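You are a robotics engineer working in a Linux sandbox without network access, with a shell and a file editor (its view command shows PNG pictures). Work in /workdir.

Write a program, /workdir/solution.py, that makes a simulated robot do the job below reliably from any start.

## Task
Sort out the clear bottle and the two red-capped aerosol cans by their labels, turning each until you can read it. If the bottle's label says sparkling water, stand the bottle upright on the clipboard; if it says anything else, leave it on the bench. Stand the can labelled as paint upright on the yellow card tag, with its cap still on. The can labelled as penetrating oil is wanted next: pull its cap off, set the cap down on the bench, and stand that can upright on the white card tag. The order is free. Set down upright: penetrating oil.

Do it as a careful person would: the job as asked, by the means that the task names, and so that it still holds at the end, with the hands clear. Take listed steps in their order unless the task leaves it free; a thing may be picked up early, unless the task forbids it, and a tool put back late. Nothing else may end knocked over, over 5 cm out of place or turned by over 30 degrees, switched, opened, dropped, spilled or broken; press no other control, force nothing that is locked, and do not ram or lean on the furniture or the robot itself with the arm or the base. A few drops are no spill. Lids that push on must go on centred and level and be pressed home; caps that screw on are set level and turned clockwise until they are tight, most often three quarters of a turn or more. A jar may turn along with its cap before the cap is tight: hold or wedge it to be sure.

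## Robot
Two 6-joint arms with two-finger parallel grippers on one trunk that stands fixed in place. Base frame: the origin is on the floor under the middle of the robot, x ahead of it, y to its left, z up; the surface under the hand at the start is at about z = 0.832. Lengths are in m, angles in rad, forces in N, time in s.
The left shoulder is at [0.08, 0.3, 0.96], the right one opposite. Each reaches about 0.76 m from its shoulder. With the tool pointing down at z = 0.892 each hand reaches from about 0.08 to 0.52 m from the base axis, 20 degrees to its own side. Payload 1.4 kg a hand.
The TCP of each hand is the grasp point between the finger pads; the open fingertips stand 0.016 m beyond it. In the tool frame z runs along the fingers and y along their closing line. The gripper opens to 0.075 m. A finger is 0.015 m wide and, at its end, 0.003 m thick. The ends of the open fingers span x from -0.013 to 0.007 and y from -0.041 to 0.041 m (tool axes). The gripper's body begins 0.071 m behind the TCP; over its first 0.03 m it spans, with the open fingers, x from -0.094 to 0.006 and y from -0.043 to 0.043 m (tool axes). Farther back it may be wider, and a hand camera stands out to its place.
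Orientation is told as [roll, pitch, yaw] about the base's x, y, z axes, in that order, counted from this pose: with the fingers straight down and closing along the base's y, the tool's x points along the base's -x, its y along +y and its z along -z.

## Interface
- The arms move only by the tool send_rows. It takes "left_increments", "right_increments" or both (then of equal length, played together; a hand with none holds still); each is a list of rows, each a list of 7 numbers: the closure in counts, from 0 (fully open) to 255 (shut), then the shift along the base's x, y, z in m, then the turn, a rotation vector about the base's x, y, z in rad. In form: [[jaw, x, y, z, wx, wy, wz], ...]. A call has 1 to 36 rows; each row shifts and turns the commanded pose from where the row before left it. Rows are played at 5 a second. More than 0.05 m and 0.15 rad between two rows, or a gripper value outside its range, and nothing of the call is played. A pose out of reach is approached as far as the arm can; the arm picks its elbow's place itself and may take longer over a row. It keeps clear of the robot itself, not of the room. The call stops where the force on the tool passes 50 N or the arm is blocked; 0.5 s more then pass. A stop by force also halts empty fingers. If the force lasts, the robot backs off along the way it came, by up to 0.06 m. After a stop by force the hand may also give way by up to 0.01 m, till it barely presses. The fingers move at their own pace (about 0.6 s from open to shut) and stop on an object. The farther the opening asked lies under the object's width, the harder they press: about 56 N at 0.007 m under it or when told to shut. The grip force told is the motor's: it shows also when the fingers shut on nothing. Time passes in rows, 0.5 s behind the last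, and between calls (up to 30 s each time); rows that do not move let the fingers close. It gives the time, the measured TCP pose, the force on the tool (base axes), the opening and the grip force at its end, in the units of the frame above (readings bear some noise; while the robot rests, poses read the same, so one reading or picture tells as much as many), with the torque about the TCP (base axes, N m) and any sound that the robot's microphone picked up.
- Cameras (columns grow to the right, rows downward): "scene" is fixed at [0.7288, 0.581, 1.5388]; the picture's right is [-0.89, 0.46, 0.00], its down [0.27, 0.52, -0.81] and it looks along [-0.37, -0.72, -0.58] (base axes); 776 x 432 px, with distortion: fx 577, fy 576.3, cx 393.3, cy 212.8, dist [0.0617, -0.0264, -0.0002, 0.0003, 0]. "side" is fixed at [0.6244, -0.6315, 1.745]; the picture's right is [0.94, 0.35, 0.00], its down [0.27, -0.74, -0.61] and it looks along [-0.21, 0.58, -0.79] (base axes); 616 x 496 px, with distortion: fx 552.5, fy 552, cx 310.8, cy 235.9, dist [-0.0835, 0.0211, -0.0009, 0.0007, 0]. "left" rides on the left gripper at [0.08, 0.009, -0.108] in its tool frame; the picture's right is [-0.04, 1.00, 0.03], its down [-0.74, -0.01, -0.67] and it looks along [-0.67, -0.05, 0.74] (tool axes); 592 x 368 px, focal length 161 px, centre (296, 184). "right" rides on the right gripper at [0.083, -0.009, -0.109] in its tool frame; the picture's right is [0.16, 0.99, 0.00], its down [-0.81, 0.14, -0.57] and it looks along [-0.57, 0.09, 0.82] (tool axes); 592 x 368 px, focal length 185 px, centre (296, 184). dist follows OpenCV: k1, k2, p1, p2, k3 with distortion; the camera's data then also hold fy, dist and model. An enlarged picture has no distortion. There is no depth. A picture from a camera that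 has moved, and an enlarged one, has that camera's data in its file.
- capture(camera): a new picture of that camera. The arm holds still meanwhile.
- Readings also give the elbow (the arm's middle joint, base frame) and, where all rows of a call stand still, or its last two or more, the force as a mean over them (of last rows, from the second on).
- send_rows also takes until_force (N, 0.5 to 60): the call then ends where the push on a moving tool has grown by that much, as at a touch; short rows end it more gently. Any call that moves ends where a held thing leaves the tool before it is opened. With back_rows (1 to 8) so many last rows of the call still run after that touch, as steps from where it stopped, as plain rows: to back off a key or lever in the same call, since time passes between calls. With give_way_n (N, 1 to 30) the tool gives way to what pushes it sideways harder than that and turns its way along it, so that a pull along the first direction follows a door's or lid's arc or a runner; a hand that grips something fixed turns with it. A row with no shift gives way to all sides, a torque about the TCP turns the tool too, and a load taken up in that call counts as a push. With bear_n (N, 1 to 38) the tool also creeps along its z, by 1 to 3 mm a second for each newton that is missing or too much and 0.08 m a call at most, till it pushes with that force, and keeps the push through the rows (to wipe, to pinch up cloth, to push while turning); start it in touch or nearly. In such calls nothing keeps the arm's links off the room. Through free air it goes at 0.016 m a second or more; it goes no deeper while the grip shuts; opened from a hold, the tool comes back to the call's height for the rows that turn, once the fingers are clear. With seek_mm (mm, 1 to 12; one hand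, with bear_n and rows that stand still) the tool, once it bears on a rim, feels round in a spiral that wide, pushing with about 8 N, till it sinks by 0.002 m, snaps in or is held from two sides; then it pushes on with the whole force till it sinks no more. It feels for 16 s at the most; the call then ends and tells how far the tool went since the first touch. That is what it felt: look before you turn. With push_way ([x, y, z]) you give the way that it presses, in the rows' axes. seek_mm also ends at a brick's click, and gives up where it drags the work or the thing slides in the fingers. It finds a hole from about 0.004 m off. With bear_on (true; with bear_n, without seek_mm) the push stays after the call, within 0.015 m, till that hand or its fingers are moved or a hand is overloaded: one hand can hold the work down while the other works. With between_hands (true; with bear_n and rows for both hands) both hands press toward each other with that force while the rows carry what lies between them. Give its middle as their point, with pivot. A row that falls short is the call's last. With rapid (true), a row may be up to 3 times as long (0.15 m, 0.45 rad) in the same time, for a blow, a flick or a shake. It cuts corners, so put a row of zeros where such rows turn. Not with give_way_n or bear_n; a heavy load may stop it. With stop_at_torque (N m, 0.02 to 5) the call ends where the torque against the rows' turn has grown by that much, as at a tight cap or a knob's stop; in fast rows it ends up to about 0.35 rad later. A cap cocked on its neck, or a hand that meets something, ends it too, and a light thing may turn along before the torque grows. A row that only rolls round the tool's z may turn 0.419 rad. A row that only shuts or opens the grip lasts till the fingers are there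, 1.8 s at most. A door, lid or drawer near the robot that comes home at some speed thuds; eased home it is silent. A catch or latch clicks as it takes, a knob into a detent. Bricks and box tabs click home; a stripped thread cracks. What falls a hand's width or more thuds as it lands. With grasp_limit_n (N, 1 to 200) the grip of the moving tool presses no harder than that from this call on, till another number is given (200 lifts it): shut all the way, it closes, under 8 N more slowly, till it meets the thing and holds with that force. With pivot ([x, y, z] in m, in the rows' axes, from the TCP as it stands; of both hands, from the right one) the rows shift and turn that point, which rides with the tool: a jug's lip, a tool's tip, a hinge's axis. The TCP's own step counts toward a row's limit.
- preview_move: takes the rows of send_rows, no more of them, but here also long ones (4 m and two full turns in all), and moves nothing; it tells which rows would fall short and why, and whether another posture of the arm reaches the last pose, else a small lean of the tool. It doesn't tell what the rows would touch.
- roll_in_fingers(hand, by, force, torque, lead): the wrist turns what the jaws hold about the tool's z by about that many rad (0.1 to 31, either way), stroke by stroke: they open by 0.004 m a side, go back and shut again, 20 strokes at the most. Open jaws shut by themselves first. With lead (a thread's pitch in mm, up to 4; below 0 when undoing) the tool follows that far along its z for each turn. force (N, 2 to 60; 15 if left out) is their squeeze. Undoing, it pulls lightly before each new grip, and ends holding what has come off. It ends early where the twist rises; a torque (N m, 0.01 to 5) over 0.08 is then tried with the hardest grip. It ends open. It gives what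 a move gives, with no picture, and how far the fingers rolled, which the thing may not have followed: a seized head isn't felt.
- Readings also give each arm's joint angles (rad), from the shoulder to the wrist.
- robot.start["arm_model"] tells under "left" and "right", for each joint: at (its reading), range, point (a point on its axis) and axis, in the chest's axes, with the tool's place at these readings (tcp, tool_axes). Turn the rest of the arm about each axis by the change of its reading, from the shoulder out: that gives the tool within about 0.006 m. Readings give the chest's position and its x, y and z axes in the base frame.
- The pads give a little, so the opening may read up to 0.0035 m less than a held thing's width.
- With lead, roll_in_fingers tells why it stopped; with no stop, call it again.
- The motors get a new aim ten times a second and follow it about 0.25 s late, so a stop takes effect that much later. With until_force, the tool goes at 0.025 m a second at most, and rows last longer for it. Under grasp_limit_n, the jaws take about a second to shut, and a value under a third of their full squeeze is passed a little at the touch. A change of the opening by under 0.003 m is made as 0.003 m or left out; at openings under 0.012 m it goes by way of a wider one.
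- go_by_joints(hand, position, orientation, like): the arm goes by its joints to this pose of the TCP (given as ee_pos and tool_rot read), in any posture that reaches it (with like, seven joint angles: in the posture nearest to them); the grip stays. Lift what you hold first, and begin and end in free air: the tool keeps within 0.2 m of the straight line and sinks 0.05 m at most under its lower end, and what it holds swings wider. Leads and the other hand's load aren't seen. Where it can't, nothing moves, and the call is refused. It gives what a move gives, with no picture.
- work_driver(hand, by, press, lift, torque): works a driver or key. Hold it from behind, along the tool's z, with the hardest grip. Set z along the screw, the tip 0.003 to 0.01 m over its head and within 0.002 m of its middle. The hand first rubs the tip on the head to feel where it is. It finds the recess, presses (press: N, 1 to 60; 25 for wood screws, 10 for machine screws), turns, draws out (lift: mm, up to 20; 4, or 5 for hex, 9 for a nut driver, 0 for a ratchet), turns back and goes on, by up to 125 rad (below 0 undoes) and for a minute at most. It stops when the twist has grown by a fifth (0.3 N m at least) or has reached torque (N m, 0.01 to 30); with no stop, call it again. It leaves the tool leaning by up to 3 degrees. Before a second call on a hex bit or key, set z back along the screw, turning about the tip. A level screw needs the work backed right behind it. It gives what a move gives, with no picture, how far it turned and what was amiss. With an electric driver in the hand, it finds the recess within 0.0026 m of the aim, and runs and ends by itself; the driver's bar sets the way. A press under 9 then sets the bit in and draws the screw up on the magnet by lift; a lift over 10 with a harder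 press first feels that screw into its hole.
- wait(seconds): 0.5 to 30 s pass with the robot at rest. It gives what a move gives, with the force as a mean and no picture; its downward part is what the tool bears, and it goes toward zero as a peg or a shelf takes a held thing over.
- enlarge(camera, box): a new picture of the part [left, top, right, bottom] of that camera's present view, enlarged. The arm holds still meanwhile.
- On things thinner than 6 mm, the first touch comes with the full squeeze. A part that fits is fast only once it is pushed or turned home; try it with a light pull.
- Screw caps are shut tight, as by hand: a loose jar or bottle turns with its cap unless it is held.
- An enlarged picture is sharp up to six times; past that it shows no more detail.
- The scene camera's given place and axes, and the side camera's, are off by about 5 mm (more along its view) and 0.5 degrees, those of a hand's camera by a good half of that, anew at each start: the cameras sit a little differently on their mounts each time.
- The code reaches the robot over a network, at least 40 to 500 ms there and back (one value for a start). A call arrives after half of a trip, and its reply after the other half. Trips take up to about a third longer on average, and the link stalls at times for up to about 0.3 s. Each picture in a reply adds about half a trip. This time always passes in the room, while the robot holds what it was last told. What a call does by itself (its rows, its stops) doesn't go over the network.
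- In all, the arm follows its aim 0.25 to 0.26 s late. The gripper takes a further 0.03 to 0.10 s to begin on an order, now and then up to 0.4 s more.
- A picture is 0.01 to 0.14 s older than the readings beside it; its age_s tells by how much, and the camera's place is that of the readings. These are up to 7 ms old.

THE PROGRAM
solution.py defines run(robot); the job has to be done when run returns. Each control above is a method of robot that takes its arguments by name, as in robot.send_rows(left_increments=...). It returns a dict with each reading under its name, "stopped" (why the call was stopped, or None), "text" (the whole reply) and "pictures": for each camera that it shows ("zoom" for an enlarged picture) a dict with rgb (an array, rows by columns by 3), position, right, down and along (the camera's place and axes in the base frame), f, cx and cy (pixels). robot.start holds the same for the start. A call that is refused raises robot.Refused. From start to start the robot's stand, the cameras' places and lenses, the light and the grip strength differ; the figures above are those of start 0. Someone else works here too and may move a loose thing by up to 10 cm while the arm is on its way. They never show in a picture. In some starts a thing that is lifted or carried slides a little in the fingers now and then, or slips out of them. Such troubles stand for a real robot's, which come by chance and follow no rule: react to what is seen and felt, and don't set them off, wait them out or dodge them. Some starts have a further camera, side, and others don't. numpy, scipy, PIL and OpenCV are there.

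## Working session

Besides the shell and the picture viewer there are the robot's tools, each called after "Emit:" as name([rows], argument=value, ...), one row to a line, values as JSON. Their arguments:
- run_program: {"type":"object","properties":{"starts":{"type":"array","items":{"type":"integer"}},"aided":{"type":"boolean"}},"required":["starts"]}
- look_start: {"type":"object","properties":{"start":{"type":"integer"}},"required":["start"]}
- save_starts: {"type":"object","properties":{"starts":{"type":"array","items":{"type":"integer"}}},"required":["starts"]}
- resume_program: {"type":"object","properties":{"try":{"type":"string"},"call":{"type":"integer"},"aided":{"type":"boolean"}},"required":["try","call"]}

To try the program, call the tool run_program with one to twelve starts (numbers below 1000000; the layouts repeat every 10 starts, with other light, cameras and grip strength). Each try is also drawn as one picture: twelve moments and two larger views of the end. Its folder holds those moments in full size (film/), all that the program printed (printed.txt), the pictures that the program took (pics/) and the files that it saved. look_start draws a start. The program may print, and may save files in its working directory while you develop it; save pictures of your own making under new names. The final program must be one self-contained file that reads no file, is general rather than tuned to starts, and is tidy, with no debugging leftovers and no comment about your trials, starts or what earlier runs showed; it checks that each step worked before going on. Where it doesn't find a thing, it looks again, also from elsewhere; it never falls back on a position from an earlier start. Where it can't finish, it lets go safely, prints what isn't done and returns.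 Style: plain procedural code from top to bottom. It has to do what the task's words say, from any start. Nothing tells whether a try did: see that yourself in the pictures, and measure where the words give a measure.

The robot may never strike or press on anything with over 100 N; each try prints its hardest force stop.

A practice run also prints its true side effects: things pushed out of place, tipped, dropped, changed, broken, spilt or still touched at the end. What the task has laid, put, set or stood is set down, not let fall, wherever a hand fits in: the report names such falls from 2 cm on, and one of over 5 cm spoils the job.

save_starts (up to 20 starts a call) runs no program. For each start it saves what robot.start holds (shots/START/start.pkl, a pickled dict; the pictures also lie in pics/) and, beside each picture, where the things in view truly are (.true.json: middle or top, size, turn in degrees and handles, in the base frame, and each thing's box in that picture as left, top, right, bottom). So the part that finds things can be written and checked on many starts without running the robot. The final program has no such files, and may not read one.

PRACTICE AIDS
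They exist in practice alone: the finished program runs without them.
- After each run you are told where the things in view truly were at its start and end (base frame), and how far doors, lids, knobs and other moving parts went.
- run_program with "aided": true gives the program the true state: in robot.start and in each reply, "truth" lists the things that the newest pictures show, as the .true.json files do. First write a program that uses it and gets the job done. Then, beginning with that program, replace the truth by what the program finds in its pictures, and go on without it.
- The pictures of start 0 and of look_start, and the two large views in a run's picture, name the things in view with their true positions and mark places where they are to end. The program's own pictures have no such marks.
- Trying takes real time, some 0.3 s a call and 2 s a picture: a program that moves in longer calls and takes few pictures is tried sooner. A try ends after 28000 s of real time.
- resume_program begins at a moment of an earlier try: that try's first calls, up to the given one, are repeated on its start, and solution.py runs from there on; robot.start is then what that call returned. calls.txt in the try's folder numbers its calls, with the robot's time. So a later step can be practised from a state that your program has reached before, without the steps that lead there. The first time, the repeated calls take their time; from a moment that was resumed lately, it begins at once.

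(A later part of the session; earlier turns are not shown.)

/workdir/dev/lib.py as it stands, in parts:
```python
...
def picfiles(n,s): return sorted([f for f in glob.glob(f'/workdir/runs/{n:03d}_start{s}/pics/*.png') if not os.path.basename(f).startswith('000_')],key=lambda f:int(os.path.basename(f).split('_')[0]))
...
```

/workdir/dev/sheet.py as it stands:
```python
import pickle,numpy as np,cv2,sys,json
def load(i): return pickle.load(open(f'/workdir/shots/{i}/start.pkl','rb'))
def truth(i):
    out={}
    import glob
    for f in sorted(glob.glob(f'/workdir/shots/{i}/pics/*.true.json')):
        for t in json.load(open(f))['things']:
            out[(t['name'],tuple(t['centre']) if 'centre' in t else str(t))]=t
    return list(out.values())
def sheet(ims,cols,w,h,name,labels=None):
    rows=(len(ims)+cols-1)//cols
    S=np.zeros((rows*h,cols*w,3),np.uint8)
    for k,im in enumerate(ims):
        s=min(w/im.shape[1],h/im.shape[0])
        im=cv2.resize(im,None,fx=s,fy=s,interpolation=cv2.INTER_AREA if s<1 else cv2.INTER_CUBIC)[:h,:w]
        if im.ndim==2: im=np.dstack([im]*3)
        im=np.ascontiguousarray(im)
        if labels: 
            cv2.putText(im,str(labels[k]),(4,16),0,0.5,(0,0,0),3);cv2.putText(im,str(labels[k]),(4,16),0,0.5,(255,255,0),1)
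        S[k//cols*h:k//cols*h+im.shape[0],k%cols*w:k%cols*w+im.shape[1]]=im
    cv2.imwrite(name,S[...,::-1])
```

Emit:
run_program(starts=[5100,5211,5322,5433,5544,5655,5766,5877,5988,6099])

```text
start 5100: the program ran to its end; ended at 391 s after 336 calls; force stops 0; side effects: none; picture: runs/027_start5100/film.png
truly, at the start (base frame, m): water bottle middle [0.52, 0.176, 0.938], turned -7.0 degrees; clipboard middle [0.483, -0.344, 0.841], turned 66.0 degrees; spray can middle [0.524, 0.061, 0.921], turned -169.0 degrees; bundle tag middle [0.618, -0.116, 0.832], turned 84.0 degrees; penetrating oil can middle [0.451, -0.095, 0.912], turned 6.0 degrees; bundle tag middle [0.403, 0.038, 0.832], turned 84.0 degrees; thin straight rod middle [0.593, 0.346, 0.835], turned 5.0 degrees; thin straight rod inner bend middle [0.601, 0.249, 0.835], turned to -0.0 degrees (shut 0.0, open 50.0); thin straight rod middle bend middle [0.602, 0.237, 0.835], turned to 0.0 degrees (shut 0.0, open 50.0); thin straight rod outer bend middle [0.603, 0.225, 0.835], turned to 0.0 degrees (shut 0.0, open 50.0); lid middle [0.451, -0.095, 0.984], turned 6.0 degrees; lid middle [0.52, 0.176, 1.042], turned -7.0 degrees; vacuum flask middle [0.299, -0.529, 0.958], turned -131.0 degrees; rusty thin straight rod middle [0.654, 0.294, 0.835], turned -6.0 degrees; thin straight rod leg middle [0.611, 0.129, 0.835], turned to 0.0 degrees (shut 0.0, open 50.0); lid middle [0.524, 0.061, 1.004], turned -169.0 degrees
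truly, at the end (base frame, m): water bottle middle [0.491, -0.344, 0.942], turned -17.0 degrees; clipboard middle [0.483, -0.344, 0.841], turned 66.0 degrees; spray can middle [0.623, -0.123, 0.922], turned 125.0 degrees; bundle tag middle [0.618, -0.116, 0.832], turned 84.0 degrees; penetrating oil can middle [0.4, 0.038, 0.913], turned 6.0 degrees; bundle tag middle [0.403, 0.038, 0.832], turned 84.0 degrees; lid middle [0.491, -0.344, 1.046], turned -17.0 degrees; flask cup middle [0.299, -0.529, 1.064], turned -131.0 degrees; vacuum flask middle [0.299, -0.529, 0.958], turned -131.0 degrees; lid middle [0.51, 0.181, 0.854], turned 31.0 degrees; lid middle [0.623, -0.123, 1.005], turned 125.0 degrees
truly, parts that move: thin straight rod inner bend turns from 0 (shut) to 50 (open) degrees: -0 at the start, -0 to -0 on the way, -0 at the end; thin straight rod middle bend turns from 0 (shut) to 50 (open) degrees: 0 at the start, 0 to 0 on the way, 0 at the end; thin straight rod outer bend turns from 0 (shut) to 50 (open) degrees: 0 at the start, 0 to 0 on the way, 0 at the end; thin straight rod leg turns from 0 (shut) to 50 (open) degrees: 0 at the start, 0 to 0 on the way, 0 at the end; rusty thin straight rod leg turns from 0 (shut) to 50 (open) degrees: -0 at the start, -0 to -0 on the way, -0 at the end; thin straight rod leg turns from 0 (shut) to 50 (open) degrees: 0 at the start, 0 to 0 on the way, 0 at the end; thin straight rod leg turns from 0 (shut) to 50 (open) degrees: 0 at the start, 0 to 0 on the way, 0 at the end; rusty thin straight rod outer bend turns from 0 (shut) to 50 (open) degrees: -0 at the start, -0 to -0 on the way, -0 at the end

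start 5211: the program ran to its end; ended at 355 s after 284 calls; force stops 0; side effects: none; picture: runs/027_start5211/film.png
truly, at the start (base frame, m): water bottle middle [0.426, -0.074, 0.943], turned -16.0 degrees; clipboard middle [0.477, -0.328, 0.846], turned 96.0 degrees; spray can middle [0.49, 0.081, 0.926], turned 170.0 degrees; bundle tag middle [0.603, -0.07, 0.837], turned 90.0 degrees; penetrating oil can middle [0.487, 0.26, 0.918], turned -11.0 degrees; bundle tag middle [0.373, 0.061, 0.837], turned 90.0 degrees; lid middle [0.487, 0.26, 0.99], turned -11.0 degrees; thin straight rod middle [0.562, 0.333, 0.84], turned -2.0 degrees; lid middle [0.426, -0.074, 1.047], turned -16.0 degrees; rusty thin straight rod middle [0.597, 0.341, 0.84], turned 0.0 degrees; lid middle [0.49, 0.081, 1.01], turned 170.0 degrees; thin straight rod leg middle [0.554, 0.115, 0.84], turned to 0.0 degrees (shut 0.0, open 50.0); rusty thin straight rod leg middle [0.596, 0.123, 0.84], turned to -0.0 degrees (shut 0.0, open 50.0); thin straight rod middle [0.652, 0.346, 0.84], turned 6.0 degrees; tape measure middle [0.546, 0.564, 0.871], turned 19.0 degrees; thin straight rod leg middle [0.676, 0.129, 0.84], turned to 0.0 degrees (shut 0.0, open 50.0)
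truly, at the end (base frame, m): water bottle middle [0.484, -0.325, 0.947], turned -106.0 degrees; clipboard middle [0.477, -0.328, 0.846], turned 96.0 degrees; spray can middle [0.607, -0.078, 0.927], turned 170.0 degrees; bundle tag middle [0.603, -0.07, 0.837], turned 90.0 degrees; penetrating oil can middle [0.375, 0.056, 0.919], turned -13.0 degrees; bundle tag middle [0.374, 0.061, 0.837], turned 90.0 degrees; lid middle [0.484, -0.325, 1.051], turned -106.0 degrees; lid middle [0.475, 0.272, 0.86], turned 49.0 degrees; lid middle [0.607, -0.078, 1.011], turned 170.0 degrees; thin straight rod inner bend middle [0.559, 0.236, 0.84], turned to 0.0 degrees (shut 0.0, open 50.0); thin straight rod middle bend middle [0.558, 0.224, 0.84], turned to 0.0 degrees (shut 0.0, open 50.0); thin straight rod middle [0.562, 0.333, 0.84], turned -2.0 degrees
truly, parts that move: thin straight rod leg turns from 0 (shut) to 50 (open) degrees: 0 at the start, 0 to 0 on the way, 0 at the end; rusty thin straight rod leg turns from 0 (shut) to 50 (open) degrees: -0 at the start, -0 to -0 on the way, -0 at the end; thin straight rod leg turns from 0 (shut) to 50 (open) degrees: 0 at the start, 0 to 0 on the way, 0 at the end; thin straight rod leg turns from 0 (shut) to 50 (open) degrees: 0 at the start, 0 to 0 on the way, 0 at the end; thin straight rod inner bend turns from 0 (shut) to 50 (open) degrees: 0 at the start, 0 to 0 on the way, 0 at the end; thin straight rod middle bend turns from 0 (shut) to 50 (open) degrees: 0 at the start, 0 to 0 on the way, 0 at the end; thin straight rod outer bend turns from 0 (shut) to 50 (open) degrees: 0 at the start, 0 to 0 on the way, 0 at the end; rusty thin straight rod inner bend turns from 0 (shut) to 50 (open) degrees: -0 at the start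, -0 to -0 on the way, -0 at the end

start 5322: the program ran to its end; ended at 358 s after 316 calls; force stops 0; side effects: none; picture: runs/027_start5322/film.png
truly, at the start (base frame, m): water bottle middle [0.475, -0.022, 0.948], turned 20.0 degrees; clipboard middle [0.526, -0.255, 0.85], turned 80.0 degrees; spray can middle [0.548, 0.194, 0.931], turned 175.0 degrees; bundle tag middle [0.653, 0.013, 0.842], turned 92.0 degrees; penetrating oil can middle [0.505, 0.336, 0.922], turned 1.0 degrees; bundle tag middle [0.418, 0.134, 0.842], turned 92.0 degrees; lid middle [0.505, 0.336, 0.994], turned 1.0 degrees; lid middle [0.548, 0.194, 1.014], turned 175.0 degrees; thin straight rod outer bend middle [0.599, 0.307, 0.844], turned to 0.0 degrees (shut 0.0, open 50.0); thin straight rod middle bend middle [0.598, 0.319, 0.844], turned to 0.0 degrees (shut 0.0, open 50.0); thin straight rod inner bend middle [0.598, 0.331, 0.844], turned to 0.0 degrees (shut 0.0, open 50.0); thin straight rod leg middle [0.603, 0.21, 0.844], turned to 0.0 degrees (shut 0.0, open 50.0); thin straight rod middle [0.594, 0.428, 0.844], turned 2.0 degrees; rusty thin straight rod middle bend middle [0.634, 0.314, 0.844], turned to -0.0 degrees (shut 0.0, open 50.0); rusty thin straight rod outer bend middle [0.634, 0.302, 0.844], turned to -0.0 degrees (shut 0.0, open 50.0); rusty thin straight rod inner bend middle [0.633, 0.326, 0.844], turned to -0.0 degrees (shut 0.0, open 50.0)
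truly, at the end (base frame, m): water bottle middle [0.534, -0.246, 0.952], turned 25.0 degrees; clipboard middle [0.526, -0.255, 0.85], turned 80.0 degrees; spray can middle [0.659, 0.018, 0.932], turned 174.0 degrees; bundle tag middle [0.653, 0.013, 0.842], turned 92.0 degrees; penetrating oil can middle [0.423, 0.131, 0.923], turned -50.0 degrees; bundle tag middle [0.418, 0.134, 0.842], turned 92.0 degrees; lid middle [0.534, -0.246, 1.055], turned 25.0 degrees; lid middle [0.498, 0.34, 0.864], turned 25.0 degrees
truly, parts that move: thin straight rod outer bend turns from 0 (shut) to 50 (open) degrees: 0 at the start, 0 to 0 on the way, 0 at the end; thin straight rod middle bend turns from 0 (shut) to 50 (open) degrees: 0 at the start, 0 to 0 on the way, 0 at the end; thin straight rod inner bend turns from 0 (shut) to 50 (open) degrees: 0 at the start, 0 to 0 on the way, 0 at the end; thin straight rod leg turns from 0 (shut) to 50 (open) degrees: 0 at the start, 0 to 0 on the way, 0 at the end; rusty thin straight rod middle bend turns from 0 (shut) to 50 (open) degrees: -0 at the start, -0 to -0 on the way, -0 at the end; rusty thin straight rod outer bend turns from 0 (shut) to 50 (open) degrees: -0 at the start, -0 to -0 on the way, -0 at the end; rusty thin straight rod inner bend turns from 0 (shut) to 50 (open) degrees: -0 at the start, -0 to -0 on the way, -0 at the end; thin straight rod leg turns from 0 (shut) to 50 (open) degrees: 0 at the start, 0 to 0 on the way, 0 at the end

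start 5433: the program ran to its end; ended at 460 s after 396 calls; force stops 0; side effects: none; picture: runs/027_start5433/film.png
truly, at the start (base frame, m): water bottle middle [0.487, -0.087, 0.933], turned 14.0 degrees; clipboard middle [0.557, -0.308, 0.837], turned 86.0 degrees; spray can middle [0.575, 0.108, 0.916], turned -160.0 degrees; bundle tag middle [0.677, -0.039, 0.827], turned 92.0 degrees; penetrating oil can middle [0.517, 0.249, 0.908], turned -7.0 degrees; bundle tag middle [0.442, 0.081, 0.827], turned 92.0 degrees; lid middle [0.517, 0.249, 0.98], turned -7.0 degrees; lid middle [0.487, -0.087, 1.037], turned 14.0 degrees; thin straight rod leg middle [0.545, 0.161, 0.83], turned to 0.0 degrees (shut 0.0, open 50.0); thin straight rod middle [0.592, 0.374, 0.83], turned -12.0 degrees; vacuum flask middle [0.565, -0.557, 0.953], turned 1.0 degrees; lid middle [0.575, 0.108, 1.0], turned -160.0 degrees; flask cup middle [0.565, -0.557, 1.059], turned 1.0 degrees; rusty thin straight rod middle [0.652, 0.372, 0.83], turned 2.0 degrees; rusty thin straight rod leg middle [0.661, 0.154, 0.83], turned to -0.0 degrees (shut 0.0, open 50.0); thin straight rod middle [0.696, 0.342, 0.83], turned 1.0 degrees
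truly, at the end (base frame, m): water bottle middle [0.561, -0.307, 0.938], turned 20.0 degrees; clipboard middle [0.557, -0.308, 0.837], turned 86.0 degrees; spray can middle [0.684, -0.036, 0.917], turned -153.0 degrees; bundle tag middle [0.677, -0.039, 0.827], turned 92.0 degrees; penetrating oil can middle [0.441, 0.08, 0.909], turned -18.0 degrees; bundle tag middle [0.442, 0.081, 0.827], turned 92.0 degrees; lid middle [0.561, -0.307, 1.041], turned 20.0 degrees; lid middle [0.509, 0.25, 0.85], turned 36.0 degrees; thin straight rod leg middle [0.544, 0.161, 0.83], turned to 0.0 degrees (shut 0.0, open 50.0); thin straight rod outer bend middle [0.565, 0.256, 0.83], turned to 0.0 degrees (shut 0.0, open 50.0); thin straight rod middle bend middle [0.568, 0.268, 0.83], turned to 0.0 degrees (shut 0.0, open 50.0); flask cup middle [0.565, -0.557, 1.059], turned 1.0 degrees; thin straight rod inner bend middle [0.571, 0.279, 0.83], turned to 0.0 degrees (shut 0.0, open 50.0)
truly, parts that move: thin straight rod leg turns from 0 (shut) to 50 (open) degrees: 0 at the start, 0 to 0 on the way, 0 at the end; rusty thin straight rod leg turns from 0 (shut) to 50 (open) degrees: -0 at the start, -0 to -0 on the way, -0 at the end; thin straight rod outer bend turns from 0 (shut) to 50 (open) degrees: 0 at the start, 0 to 0 on the way, 0 at the end; thin straight rod middle bend turns from 0 (shut) to 50 (open) degrees: 0 at the start, 0 to 0 on the way, 0 at the end; thin straight rod inner bend turns from 0 (shut) to 50 (open) degrees: 0 at the start, 0 to 0 on the way, 0 at the end; thin straight rod leg turns from 0 (shut) to 50 (open) degrees: 0 at the start, 0 to 0 on the way, 0 at the end; thin straight rod leg turns from 0 (shut) to 50 (open) degrees: 0 at the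 start, 0 to 0 on the way, 0 at the end; rusty thin straight rod outer bend turns from 0 (shut) to 50 (open) degrees: -0 at the start, -0 to -0 on the way, -0 at the end
Trouble: stopped in row 4 (right hand): the held thing left the tool; the commanded pose is now the measured one

start 5544: the program ran to its end; ended at 407 s after 327 calls; force stops 0; side effects: none; picture: runs/027_start5544/film.png
truly, at the start (base frame, m): water bottle middle [0.52, 0.322, 0.934], turned 9.0 degrees; clipboard middle [0.544, -0.244, 0.836], turned 77.0 degrees; spray can middle [0.525, 0.16, 0.917], turned 172.0 degrees; bundle tag middle [0.662, -0.002, 0.828], turned 94.0 degrees; penetrating oil can middle [0.5, -0.053, 0.908], turned -2.0 degrees; bundle tag middle [0.424, 0.114, 0.828], turned 94.0 degrees; lid middle [0.52, 0.322, 1.037], turned 9.0 degrees; lid middle [0.5, -0.053, 0.98], turned -2.0 degrees; lid middle [0.525, 0.16, 1.0], turned 172.0 degrees; thin straight rod leg middle [0.585, 0.254, 0.83], turned to 0.0 degrees (shut 0.0, open 50.0); thin straight rod middle [0.554, 0.47, 0.83], turned 8.0 degrees; rusty thin straight rod middle [0.593, 0.437, 0.83], turned 6.0 degrees; rusty thin straight rod leg middle [0.615, 0.22, 0.83], turned to -0.0 degrees (shut 0.0, open 50.0); thin straight rod middle [0.69, 0.407, 0.83], turned 0.0 degrees; thin straight rod leg middle [0.692, 0.189, 0.83], turned to -0.0 degrees (shut 0.0, open 50.0)
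truly, at the end (base frame, m): water bottle middle [0.54, -0.24, 0.938], turned -32.0 degrees; clipboard middle [0.544, -0.244, 0.836], turned 77.0 degrees; spray can middle [0.659, -0.009, 0.918], turned 145.0 degrees; bundle tag middle [0.662, -0.002, 0.828], turned 94.0 degrees; penetrating oil can middle [0.412, 0.115, 0.909], turned -2.0 degrees; bundle tag middle [0.424, 0.114, 0.828], turned 94.0 degrees; lid middle [0.54, -0.24, 1.041], turned -32.0 degrees; lid middle [0.499, 0.319, 0.85], turned 54.0 degrees; thin straight rod outer bend middle [0.571, 0.35, 0.83], turned to 0.0 degrees (shut 0.0, open 50.0); thin straight rod middle bend middle [0.569, 0.362, 0.83], turned to -0.0 degrees (shut 0.0, open 50.0); thin straight rod inner bend middle [0.568, 0.374, 0.83], turned to -0.0 degrees (shut 0.0, open 50.0)
truly, parts that move: thin straight rod leg turns from 0 (shut) to 50 (open) degrees: 0 at the start, 0 to 0 on the way, 0 at the end; rusty thin straight rod leg turns from 0 (shut) to 50 (open) degrees: -0 at the start, -0 to -0 on the way, -0 at the end; thin straight rod leg turns from 0 (shut) to 50 (open) degrees: -0 at the start, -0 to -0 on the way, -0 at the end; thin straight rod leg turns from 0 (shut) to 50 (open) degrees: 0 at the start, 0 to 0 on the way, 0 at the end; rusty thin straight rod outer bend turns from 0 (shut) to 50 (open) degrees: -0 at the start, -0 to -0 on the way, -0 at the end; thin straight rod inner bend turns from 0 (shut) to 50 (open) degrees: -0 at the start, -0 to -0 on the way, -0 at the end; thin straight rod middle bend turns from 0 (shut) to 50 (open) degrees: -0 at the start, -0 to -0 on the way, -0 at the end; thin straight rod outer bend turns from 0 (shut) to 50 (open) degrees: -0 at the start, -0 to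 -0 on the way, 0 at the end

start 5655: the program ran to its end; ended at 317 s after 299 calls; force stops 0; side effects: none; picture: runs/027_start5655/film.png
truly, at the start (base frame, m): water bottle middle [0.444, -0.048, 0.938], turned -5.0 degrees; clipboard middle [0.482, -0.255, 0.84], turned 87.0 degrees; spray can middle [0.497, 0.143, 0.921], turned -166.0 degrees; bundle tag middle [0.605, 0.004, 0.832], turned 93.0 degrees; penetrating oil can middle [0.468, 0.295, 0.912], turned -12.0 degrees; bundle tag middle [0.369, 0.123, 0.832], turned 93.0 degrees; lid middle [0.468, 0.295, 0.984], turned -12.0 degrees; thin straight rod inner bend middle [0.532, 0.309, 0.835], turned to -0.0 degrees (shut 0.0, open 50.0); thin straight rod middle bend middle [0.534, 0.297, 0.835], turned to -0.0 degrees (shut 0.0, open 50.0); thin straight rod outer bend middle [0.535, 0.286, 0.835], turned to -0.0 degrees (shut 0.0, open 50.0); thin straight rod middle [0.519, 0.405, 0.835], turned 8.0 degrees; vacuum flask middle [0.436, 0.514, 0.958], turned 96.0 degrees; rusty thin straight rod inner bend middle [0.57, 0.306, 0.835], turned to -0.0 degrees (shut 0.0, open 50.0); rusty thin straight rod middle bend middle [0.571, 0.294, 0.835], turned to -0.0 degrees (shut 0.0, open 50.0); thin straight rod leg middle [0.549, 0.189, 0.835], turned to 0.0 degrees (shut 0.0, open 50.0); rusty thin straight rod outer bend middle [0.573, 0.282, 0.835], turned to -0.0 degrees (shut 0.0, open 50.0)
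truly, at the end (base frame, m): water bottle middle [0.486, -0.255, 0.942], turned -6.0 degrees; clipboard middle [0.482, -0.255, 0.84], turned 87.0 degrees; spray can middle [0.605, -0.001, 0.922], turned -165.0 degrees; bundle tag middle [0.605, 0.004, 0.832], turned 93.0 degrees; penetrating oil can middle [0.367, 0.12, 0.913], turned -42.0 degrees; bundle tag middle [0.37, 0.123, 0.832], turned 93.0 degrees; lid middle [0.486, -0.255, 1.045], turned -6.0 degrees; flask cup middle [0.436, 0.514, 1.064], turned 96.0 degrees; lid middle [0.456, 0.292, 0.854], turned 15.0 degrees; vacuum flask middle [0.436, 0.514, 0.958], turned 96.0 degrees; thin straight rod inner bend middle [0.532, 0.309, 0.835], turned to -0.0 degrees (shut 0.0, open 50.0); thin straight rod middle bend middle [0.534, 0.297, 0.835], turned to -0.0 degrees (shut 0.0, open 50.0); thin straight rod outer bend middle [0.535, 0.286, 0.835], turned to -0.0 degrees (shut 0.0, open 50.0); thin straight rod middle [0.519, 0.405, 0.835], turned 8.0 degrees; thin straight rod leg middle [0.549, 0.189, 0.835], turned to 0.0 degrees (shut 0.0, open 50.0); rusty thin straight rod inner bend middle [0.57, 0.306, 0.835], turned to -0.0 degrees (shut 0.0, open 50.0)
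truly, parts that move: thin straight rod inner bend turns from 0 (shut) to 50 (open) degrees: -0 at the start, -0 to -0 on the way, -0 at the end; thin straight rod middle bend turns from 0 (shut) to 50 (open) degrees: -0 at the start, -0 to -0 on the way, -0 at the end; thin straight rod outer bend turns from 0 (shut) to 50 (open) degrees: -0 at the start, -0 to -0 on the way, -0 at the end; rusty thin straight rod inner bend turns from 0 (shut) to 50 (open) degrees: -0 at the start, -0 to -0 on the way, -0 at the end; rusty thin straight rod middle bend turns from 0 (shut) to 50 (open) degrees: -0 at the start, -0 to -0 on the way, -0 at the end; thin straight rod leg turns from 0 (shut) to 50 (open) degrees: 0 at the start, 0 to 0 on the way, 0 at the end; rusty thin straight rod outer bend turns from 0 (shut) to 50 (open) degrees: -0 at the start, -0 to -0 on the way, -0 at the end; rusty thin straight rod leg turns from 0 (shut) to 50 (open) degrees: -0 at the start, -0 to -0 on the way, -0 at the end

start 5766: the program ran to its end; ended at 389 s after 403 calls; force stops 0; side effects: none; picture: runs/027_start5766/film.png
truly, at the start (base frame, m): water bottle middle [0.484, 0.292, 0.948], turned 20.0 degrees; clipboard middle [0.549, -0.243, 0.851], turned 105.0 degrees; spray can middle [0.514, 0.17, 0.931], turned -180.0 degrees; bundle tag middle [0.654, 0.017, 0.842], turned 96.0 degrees; penetrating oil can middle [0.481, -0.037, 0.922], turned -8.0 degrees; bundle tag middle [0.412, 0.123, 0.842], turned 96.0 degrees; lid middle [0.484, 0.292, 1.052], turned 20.0 degrees; lid middle [0.514, 0.17, 1.014], turned -180.0 degrees; thin straight rod middle [0.57, 0.428, 0.845], turned 6.0 degrees; thin straight rod leg middle [0.592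, 0.211, 0.845], turned to 0.0 degrees (shut 0.0, open 50.0); lid middle [0.481, -0.037, 0.994], turned -8.0 degrees; vacuum flask middle [0.317, 0.591, 0.968], turned -6.0 degrees; rusty thin straight rod middle [0.605, 0.425, 0.845], turned 6.0 degrees; rusty thin straight rod leg middle [0.627, 0.209, 0.845], turned to -0.0 degrees (shut 0.0, open 50.0); flask cup middle [0.317, 0.591, 1.074], turned -6.0 degrees; thin straight rod middle [0.641, 0.423, 0.845], turned 6.0 degrees
truly, at the end (base frame, m): water bottle middle [0.561, -0.238, 0.952], turned 12.0 degrees; clipboard middle [0.549, -0.243, 0.851], turned 105.0 degrees; spray can middle [0.657, 0.02, 0.932], turned 123.0 degrees; bundle tag middle [0.654, 0.017, 0.842], turned 96.0 degrees; penetrating oil can middle [0.405, 0.124, 0.923], turned -8.0 degrees; bundle tag middle [0.413, 0.123, 0.842], turned 96.0 degrees; lid middle [0.561, -0.238, 1.056], turned 12.0 degrees; flask cup middle [0.317, 0.591, 1.074], turned -6.0 degrees; lid middle [0.472, 0.299, 0.864], turned 48.0 degrees; vacuum flask middle [0.317, 0.591, 0.968], turned -6.0 degrees
truly, parts that move: thin straight rod leg turns from 0 (shut) to 50 (open) degrees: 0 at the start, 0 to 0 on the way, 0 at the end; rusty thin straight rod leg turns from 0 (shut) to 50 (open) degrees: -0 at the start, -0 to -0 on the way, -0 at the end; thin straight rod outer bend turns from 0 (shut) to 50 (open) degrees: 0 at the start, 0 to 0 on the way, 0 at the end; thin straight rod middle bend turns from 0 (shut) to 50 (open) degrees: 0 at the start, 0 to 0 on the way, 0 at the end; thin straight rod inner bend turns from 0 (shut) to 50 (open) degrees: 0 at the start, 0 to 0 on the way, 0 at the end; thin straight rod leg turns from 0 (shut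) to 50 (open) degrees: 0 at the start, 0 to 0 on the way, 0 at the end; thin straight rod leg turns from 0 (shut) to 50 (open) degrees: 0 at the start, 0 to 0 on the way, 0 at the end; rusty thin straight rod outer bend turns from 0 (shut) to 50 (open) degrees: -0 at the start, -0 to -0 on the way, -0 at the end

start 5877: the program ran to its end; ended at 334 s after 347 calls; force stops 0; side effects: none; picture: runs/027_start5877/film.png
truly, at the start (base frame, m): water bottle middle [0.451, -0.083, 0.945], turned 8.0 degrees; clipboard middle [0.471, -0.329, 0.848], turned 80.0 degrees; spray can middle [0.502, 0.062, 0.928], turned -175.0 degrees; bundle tag middle [0.609, -0.08, 0.839], turned 87.0 degrees; penetrating oil can middle [0.513, 0.243, 0.919], turned 10.0 degrees; bundle tag middle [0.385, 0.061, 0.839], turned 87.0 degrees; lid middle [0.513, 0.243, 0.991], turned 10.0 degrees; lid middle [0.451, -0.083, 1.048], turned 8.0 degrees; thin straight rod middle [0.586, 0.339, 0.841], turned -3.0 degrees; thin straight rod middle bend middle [0.581, 0.23, 0.841], turned to 0.0 degrees (shut 0.0, open 50.0); thin straight rod outer bend middle [0.58, 0.218, 0.841], turned to 0.0 degrees (shut 0.0, open 50.0); rusty thin straight rod middle [0.62, 0.332, 0.841], turned -3.0 degrees; rusty thin straight rod middle bend middle [0.615, 0.223, 0.841], turned to -0.0 degrees (shut 0.0, open 50.0); rusty thin straight rod outer bend middle [0.615, 0.211, 0.841], turned to -0.0 degrees (shut 0.0, open 50.0); thin straight rod leg middle [0.575, 0.121, 0.841], turned to 0.0 degrees (shut 0.0, open 50.0); lid middle [0.502, 0.062, 1.011], turned -175.0 degrees
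truly, at the end (base frame, m): water bottle middle [0.476, -0.319, 0.949], turned 12.0 degrees; clipboard middle [0.471, -0.329, 0.848], turned 80.0 degrees; spray can middle [0.612, -0.082, 0.929], turned -175.0 degrees; bundle tag middle [0.609, -0.08, 0.839], turned 87.0 degrees; penetrating oil can middle [0.384, 0.06, 0.92], turned -20.0 degrees; bundle tag middle [0.39, 0.06, 0.839], turned 88.0 degrees; lid middle [0.476, -0.319, 1.053], turned 12.0 degrees; lid middle [0.509, 0.246, 0.861], turned 36.0 degrees; lid middle [0.612, -0.082, 1.012], turned -175.0 degrees; thin straight rod inner bend middle [0.581, 0.242, 0.841], turned to 0.0 degrees (shut 0.0, open 50.0); thin straight rod middle bend middle [0.581, 0.23, 0.841], turned to 0.0 degrees (shut 0.0, open 50.0); thin straight rod outer bend middle [0.58, 0.218, 0.841], turned to 0.0 degrees (shut 0.0, open 50.0); thin straight rod middle [0.586, 0.339, 0.841], turned -3.0 degrees
truly, parts that move: thin straight rod middle bend turns from 0 (shut) to 50 (open) degrees: 0 at the start, 0 to 0 on the way, 0 at the end; thin straight rod outer bend turns from 0 (shut) to 50 (open) degrees: 0 at the start, 0 to 0 on the way, 0 at the end; rusty thin straight rod middle bend turns from 0 (shut) to 50 (open) degrees: -0 at the start, -0 to -0 on the way, -0 at the end; rusty thin straight rod outer bend turns from 0 (shut) to 50 (open) degrees: -0 at the start, -0 to -0 on the way, -0 at the end; thin straight rod leg turns from 0 (shut) to 50 (open) degrees: 0 at the start, 0 to 0 on the way, 0 at the end; thin straight rod inner bend turns from 0 (shut) to 50 (open) degrees: 0 at the start, 0 to 0 on the way, 0 at the end; thin straight rod leg turns from 0 (shut) to 50 (open) degrees: 0 at the start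, 0 to 0 on the way, 0 at the end; rusty thin straight rod leg turns from 0 (shut) to 50 (open) degrees: -0 at the start, -0 to -0 on the way, -0 at the end
Trouble: one can is no longer seen where it was

start 5988: the program ran to its end; ended at 349 s after 273 calls; force stops 0; side effects: none; picture: runs/027_start5988/film.png
truly, at the start (base frame, m): water bottle middle [0.533, 0.205, 0.934], turned 22.0 degrees; clipboard middle [0.57, -0.204, 0.836], turned 100.0 degrees; spray can middle [0.505, 0.017, 0.917], turned -174.0 degrees; bundle tag middle [0.671, 0.075, 0.828], turned 95.0 degrees; penetrating oil can middle [0.507, 0.365, 0.908], turned 25.0 degrees; bundle tag middle [0.43, 0.183, 0.828], turned 95.0 degrees; lid middle [0.507, 0.365, 0.98], turned 25.0 degrees; lid middle [0.533, 0.205, 1.038], turned 22.0 degrees; thin straight rod inner bend middle [0.585, 0.379, 0.831], turned to -0.0 degrees (shut 0.0, open 50.0); thin straight rod middle bend middle [0.588, 0.367, 0.831], turned to 0.0 degrees (shut 0.0, open 50.0); thin straight rod outer bend middle [0.591, 0.356, 0.831], turned to 0.0 degrees (shut 0.0, open 50.0); thin straight rod middle [0.559, 0.472, 0.831], turned 15.0 degrees; thin straight rod leg middle [0.617, 0.262, 0.831], turned to 0.0 degrees (shut 0.0, open 50.0); rusty thin straight rod outer bend middle [0.637, 0.363, 0.831], turned to -0.0 degrees (shut 0.0, open 50.0); rusty thin straight rod leg middle [0.646, 0.266, 0.831], turned to -0.0 degrees (shut 0.0, open 50.0); lid middle [0.505, 0.017, 1.0], turned -174.0 degrees
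truly, at the end (base frame, m): water bottle middle [0.581, -0.202, 0.938], turned -8.0 degrees; clipboard middle [0.57, -0.204, 0.836], turned 100.0 degrees; spray can middle [0.666, 0.072, 0.918], turned -178.0 degrees; bundle tag middle [0.671, 0.075, 0.828], turned 95.0 degrees; penetrating oil can middle [0.424, 0.179, 0.909], turned -55.0 degrees; bundle tag middle [0.43, 0.183, 0.828], turned 95.0 degrees; lid middle [0.581, -0.202, 1.041], turned -8.0 degrees; lid middle [0.491, 0.36, 0.85], turned 20.0 degrees
truly, parts that move: thin straight rod inner bend turns from 0 (shut) to 50 (open) degrees: -0 at the start, -0 to -0 on the way, -0 at the end; thin straight rod middle bend turns from 0 (shut) to 50 (open) degrees: 0 at the start, 0 to 0 on the way, 0 at the end; thin straight rod outer bend turns from 0 (shut) to 50 (open) degrees: 0 at the start, 0 to 0 on the way, 0 at the end; thin straight rod leg turns from 0 (shut) to 50 (open) degrees: 0 at the start, 0 to 0 on the way, 0 at the end; rusty thin straight rod outer bend turns from 0 (shut) to 50 (open) degrees: -0 at the start, -0 to -0 on the way, -0 at the end; rusty thin straight rod leg turns from 0 (shut) to 50 (open) degrees: -0 at the start, -0 to -0 on the way, -0 at the end; thin straight rod leg turns from 0 (shut) to 50 (open) degrees: 0 at the start, 0 to 0 on the way, 0 at the end; thin straight rod leg turns from 0 (shut) to 50 (open) degrees: 0 at the start, 0 to 0 on the way, 0 at the end

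start 6099: the program ran to its end; ended at 416 s after 339 calls; force stops 0; side effects: none; picture: runs/027_start6099/film.png
truly, at the start (base frame, m): water bottle middle [0.474, -0.048, 0.93], turned 0.0 degrees; clipboard middle [0.551, -0.245, 0.832], turned 115.0 degrees; spray can middle [0.536, 0.16, 0.913], turned -167.0 degrees; bundle tag middle [0.653, 0.001, 0.824], turned 97.0 degrees; penetrating oil can middle [0.479, 0.281, 0.904], turned 18.0 degrees; bundle tag middle [0.41, 0.104, 0.824], turned 97.0 degrees; lid middle [0.479, 0.281, 0.977], turned 18.0 degrees; vacuum flask middle [0.444, 0.46, 0.95], turned 179.0 degrees; thin straight rod middle [0.55, 0.394, 0.827], turned 11.0 degrees; thin straight rod inner bend middle [0.569, 0.299, 0.827], turned to 0.0 degrees (shut 0.0, open 50.0); thin straight rod middle bend middle [0.571, 0.287, 0.827], turned to 0.0 degrees (shut 0.0, open 50.0); thin straight rod outer bend middle [0.573, 0.275, 0.827], turned to 0.0 degrees (shut 0.0, open 50.0); flask cup middle [0.444, 0.46, 1.056], turned 179.0 degrees; lid middle [0.536, 0.16, 0.997], turned -167.0 degrees; lid middle [0.474, -0.048, 1.034], turned 0.0 degrees; thin straight rod leg middle [0.592, 0.18, 0.827], turned to 0.0 degrees (shut 0.0, open 50.0)
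truly, at the end (base frame, m): water bottle middle [0.556, -0.24, 0.934], turned -29.0 degrees; clipboard middle [0.551, -0.245, 0.832], turned 115.0 degrees; spray can middle [0.654, 0.001, 0.914], turned -165.0 degrees; bundle tag middle [0.653, 0.001, 0.824], turned 97.0 degrees; penetrating oil can middle [0.411, 0.106, 0.905], turned -15.0 degrees; bundle tag middle [0.41, 0.104, 0.824], turned 97.0 degrees; flask cup middle [0.444, 0.46, 1.056], turned 179.0 degrees; lid middle [0.556, -0.24, 1.038], turned -29.0 degrees; vacuum flask middle [0.444, 0.46, 0.95], turned 179.0 degrees; lid middle [0.464, 0.279, 0.846], turned 50.0 degrees; thin straight rod inner bend middle [0.569, 0.299, 0.827], turned to 0.0 degrees (shut 0.0, open 50.0); thin straight rod middle bend middle [0.571, 0.287, 0.827], turned to 0.0 degrees (shut 0.0, open 50.0); thin straight rod outer bend middle [0.573, 0.275, 0.827], turned to 0.0 degrees (shut 0.0, open 50.0); thin straight rod middle [0.55, 0.394, 0.827], turned 11.0 degrees
truly, parts that move: thin straight rod inner bend turns from 0 (shut) to 50 (open) degrees: 0 at the start, 0 to 0 on the way, 0 at the end; thin straight rod middle bend turns from 0 (shut) to 50 (open) degrees: 0 at the start, 0 to 0 on the way, 0 at the end; thin straight rod outer bend turns from 0 (shut) to 50 (open) degrees: 0 at the start, 0 to 0 on the way, 0 at the end; thin straight rod leg turns from 0 (shut) to 50 (open) degrees: 0 at the start, 0 to 0 on the way, 0 at the end; thin straight rod leg turns from 0 (shut) to 50 (open) degrees: 0 at the start, 0 to 0 on the way, 0 at the end; rusty thin straight rod leg turns from 0 (shut) to 50 (open) degrees: -0 at the start, -0 to -0 on the way, -0 at the end; thin straight rod leg turns from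 0 (shut) to 50 (open) degrees: 0 at the start, 0 to 0 on the way, 0 at the end; rusty thin straight rod middle bend turns from 0 (shut) to 50 (open) degrees: -0 at the start, -0 to -0 on the way, -0 at the end
```

```bash
cd /workdir/dev && python3 - <<'E'
from sheet import *
import glob
S=[5100,5211,5322,5433,5544,5655,5766,5877,5988,6099]
ims=[cv2.imread(sorted(glob.glob(f'/workdir/runs/027_start{s}/film/*.png'))[-1])[...,::-1] for s in S]
print(ims[0].shape)
sheet(ims,3,600,340,'/tmp/end.png',S)
E
cd ..; head -c 600 runs/027_start5433/calls.txt; echo; grep -n -i "left the tool\|thud\|pop\|snap" runs/027_start*/calls.txt | cut -c1-170 | head -30
```

```text
(400, 640, 3)
1 2.5 s send_rows
2 4.0 s send_rows
3 4.2 s capture
4 6.9 s send_rows
5 8.8 s send_rows
6 9.0 s capture
7 9.4 s capture
8 9.8 s enlarge
9 10.3 s enlarge
10 10.9 s enlarge
11 11.3 s enlarge
12 13.4 s capture
13 13.8 s enlarge
14 14.3 s enlarge
15 15.0 s enlarge
16 15.4 s enlarge
17 17.5 s capture
18 17.8 s enlarge
19 18.5 s enlarge
20 19.3 s enlarge
21 19.8 s enlarge
22 21.9 s capture
23 22.2 s enlarge
24 22.9 s enlarge
25 23.6 s enlarge
26 24.1 s enlarge
27 26.3 s enlarge
28 26.9 s enlarge
29 28.6 s enlarge
30 29.2 s enlarge
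31 30.8 s enlarge
32 31.3 s enlarge
33 33.3 s enlarge
34 33.8 s enlar
```

View /tmp/end.png

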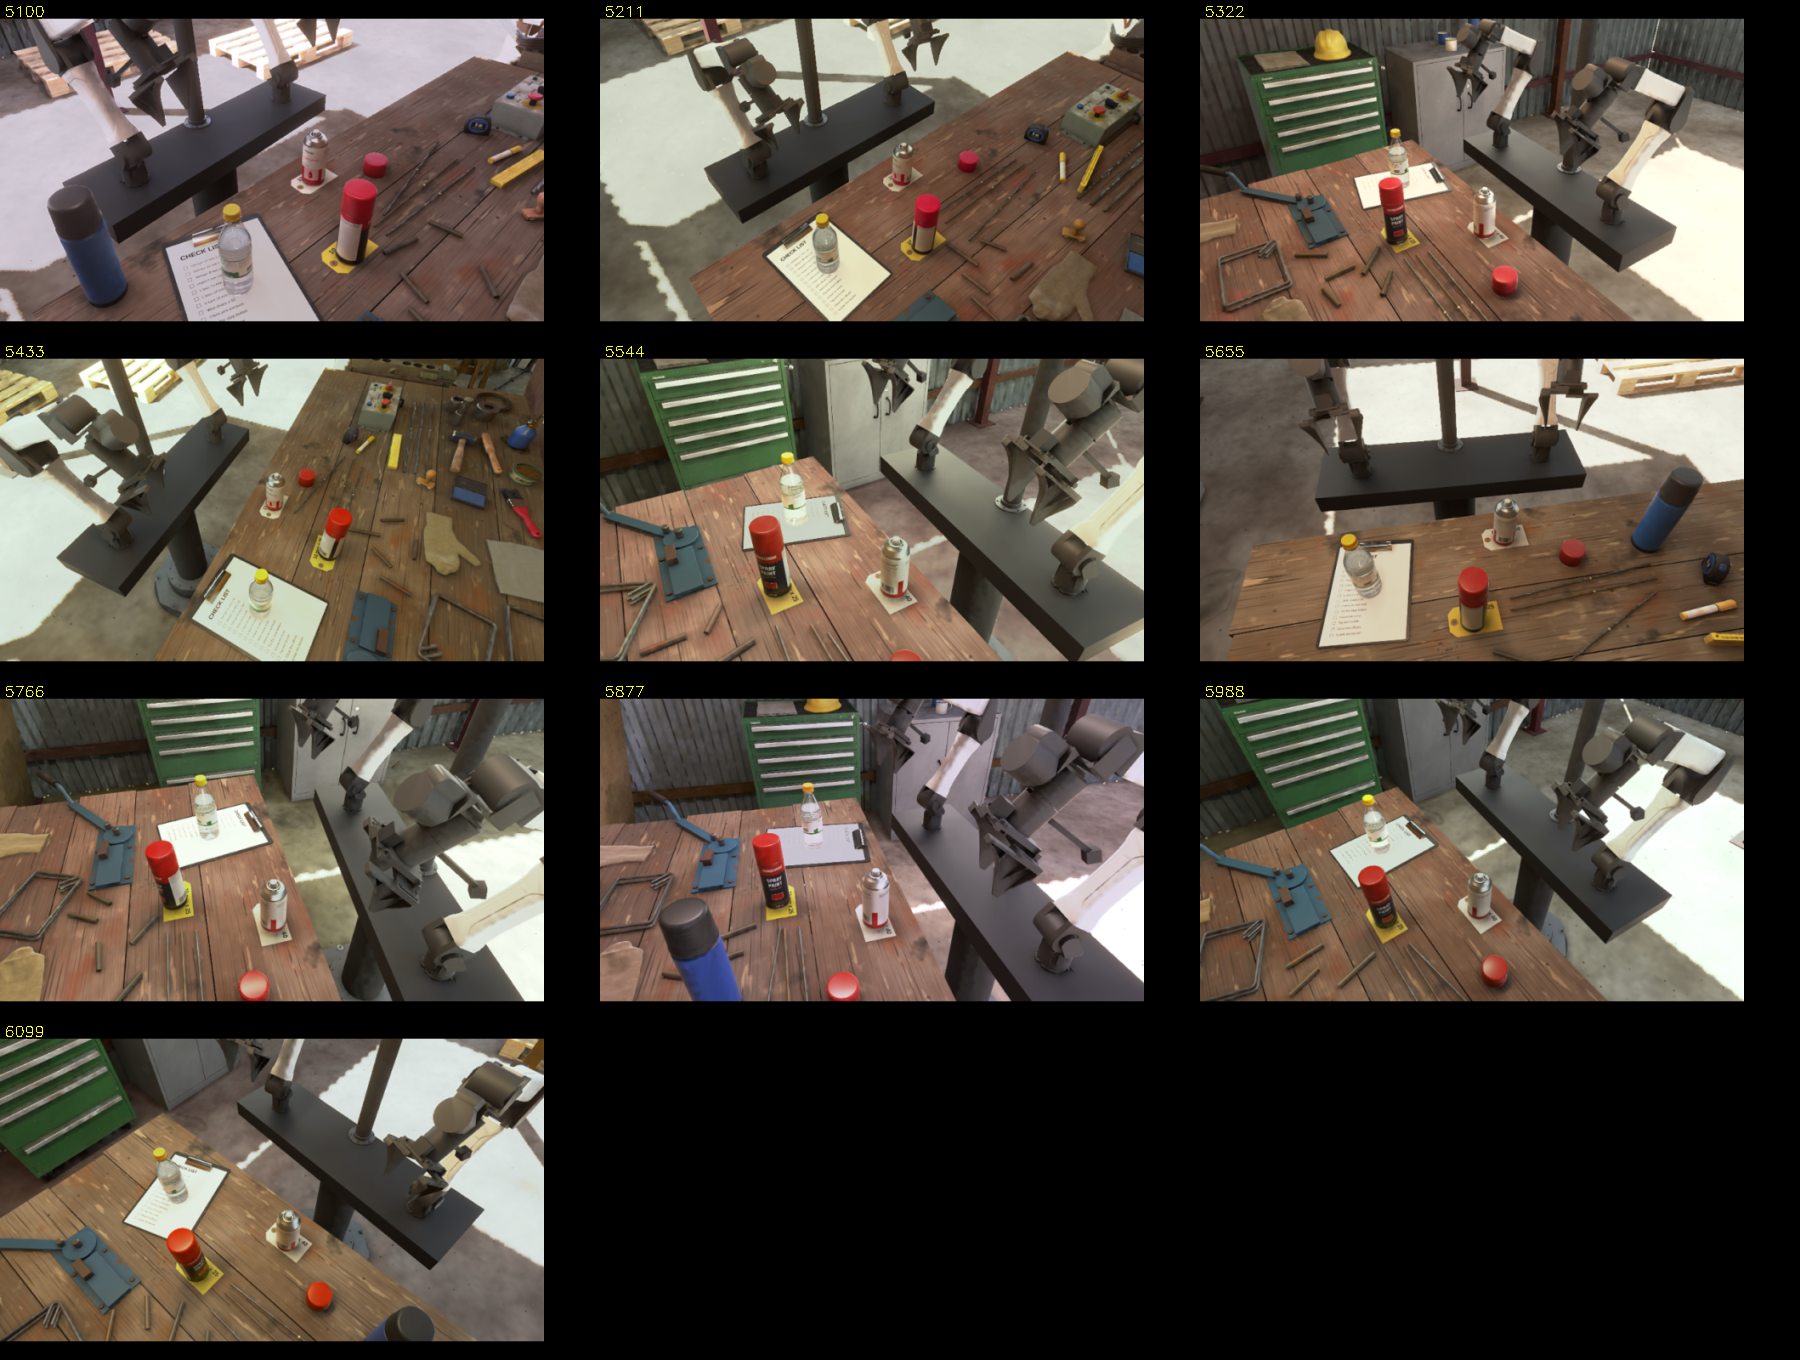

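```bash
cd /workdir/dev && python3 - <<'E'
from lib import *
import re
ims=[];lab=[]
for s in [5100,5211,5322,5433,5544,5655,5766,5877,5988,6099]:
    calls=[l.split() for l in open(f'/workdir/runs/027_start{s}/calls.txt')]
    F=picfiles(27,s);k=0;seq='';pic={}
    for i,c in enumerate(calls):
        if c[3] in('capture','enlarge'):
            pic[i]=F[k];k+=1
            seq+='e' if c[3]=='enlarge' else {'left':'L','right':'R'}.get(pic[i].split('_')[-1][:-4],'S')
        else: seq+={'send_rows':'.','wait':'W'}[c[3]]
    lifts=[m.start()+3 for m in re.finditer(r'e\.\.[LR]\.',seq)]
    print(s,[(seq[i],calls[i][1]) for i in lifts])
    if s in(5433,5766):
        for i in lifts:
            m=re.match(r'[LR.W]+',seq[i:]);last=max(j for j in range(i,i+m.end()) if seq[j] in 'LR')
            print('   ',m[0])
            if s==5433:
                for j in (i,last): ims.append(cv2.imread(pic[j])[...,::-1]);lab.append(f'{s} t{calls[j][1]}')
    if s==5433:
        w=seq.index('W');j=seq.index('S',w);ims.append(cv2.imread(pic[j])[...,::-1]);lab.append(f'after stop t{calls[w][1]} -> t{calls[j][1]}')
    if s==5877: print(re.sub('e+','e',seq));S=[(calls[j][1],pic[j]) for j in range(len(seq)) if seq[j]=='S' and 'scene' in pic[j]]
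sheet(ims,4,400,250,'/tmp/a.png',lab)
sheet([cv2.imread(f)[...,::-1] for t,f in S],5,330,190,'/tmp/b.png',[t for t,f in S])
E
```

```text
5100 [('L', '113.2'), ('R', '185.8'), ('L', '264.8')]
5211 [('R', '104.1'), ('L', '169.5'), ('R', '228.0')]
5322 [('R', '94.6'), ('R', '162.1'), ('L', '218.0')]
5433 [('R', '86.5'), ('R', '153.0'), ('R', '212.3'), ('L', '277.9'), ('L', '339.4')]
    R.......R.R.R.R.R.R.R
    R..............R.W....
    R...............R.R.R.R.R
    L.....L.L.L.L.L.L
    L.....L.L
5544 [('L', '113.2'), ('L', '180.1'), ('L', '238.2')]
5655 [('L', '87.5'), ('L', '149.8'), ('L', '202.6')]
5766 [('L', '103.8'), ('R', '156.0'), ('L', '201.4'), ('R', '273.3')]
    L.....L.L.L.L.L
    R.....R.R.R.R.R
    L........L.L.L.L.L.L.L.L.L.L.L.L.L.L.L.L
    R........R.R.R.R.R.R
5877 [('R', '77.8'), ('L', '161.0'), ('L', '212.0')]
..L..RSeSeLeReSeSe.Se.Se.e.e..R.......R.R.R.R.R.R.R.Re.........Se.Se.Se...Se.Se.Se.e.e..L........L.L.L.L.Le.........Se.Se.Se.e.e..L.......L.L.L.L.L.Le.........SeSeSeSe.Se.Se.e.e...Se.Se.e.e.........................SeSeSeSeSeSe
5988 [('L', '84.0'), ('L', '145.4'), ('L', '217.3')]
6099 [('R', '118.5'), ('R', '190.3'), ('L', '254.5')]
```

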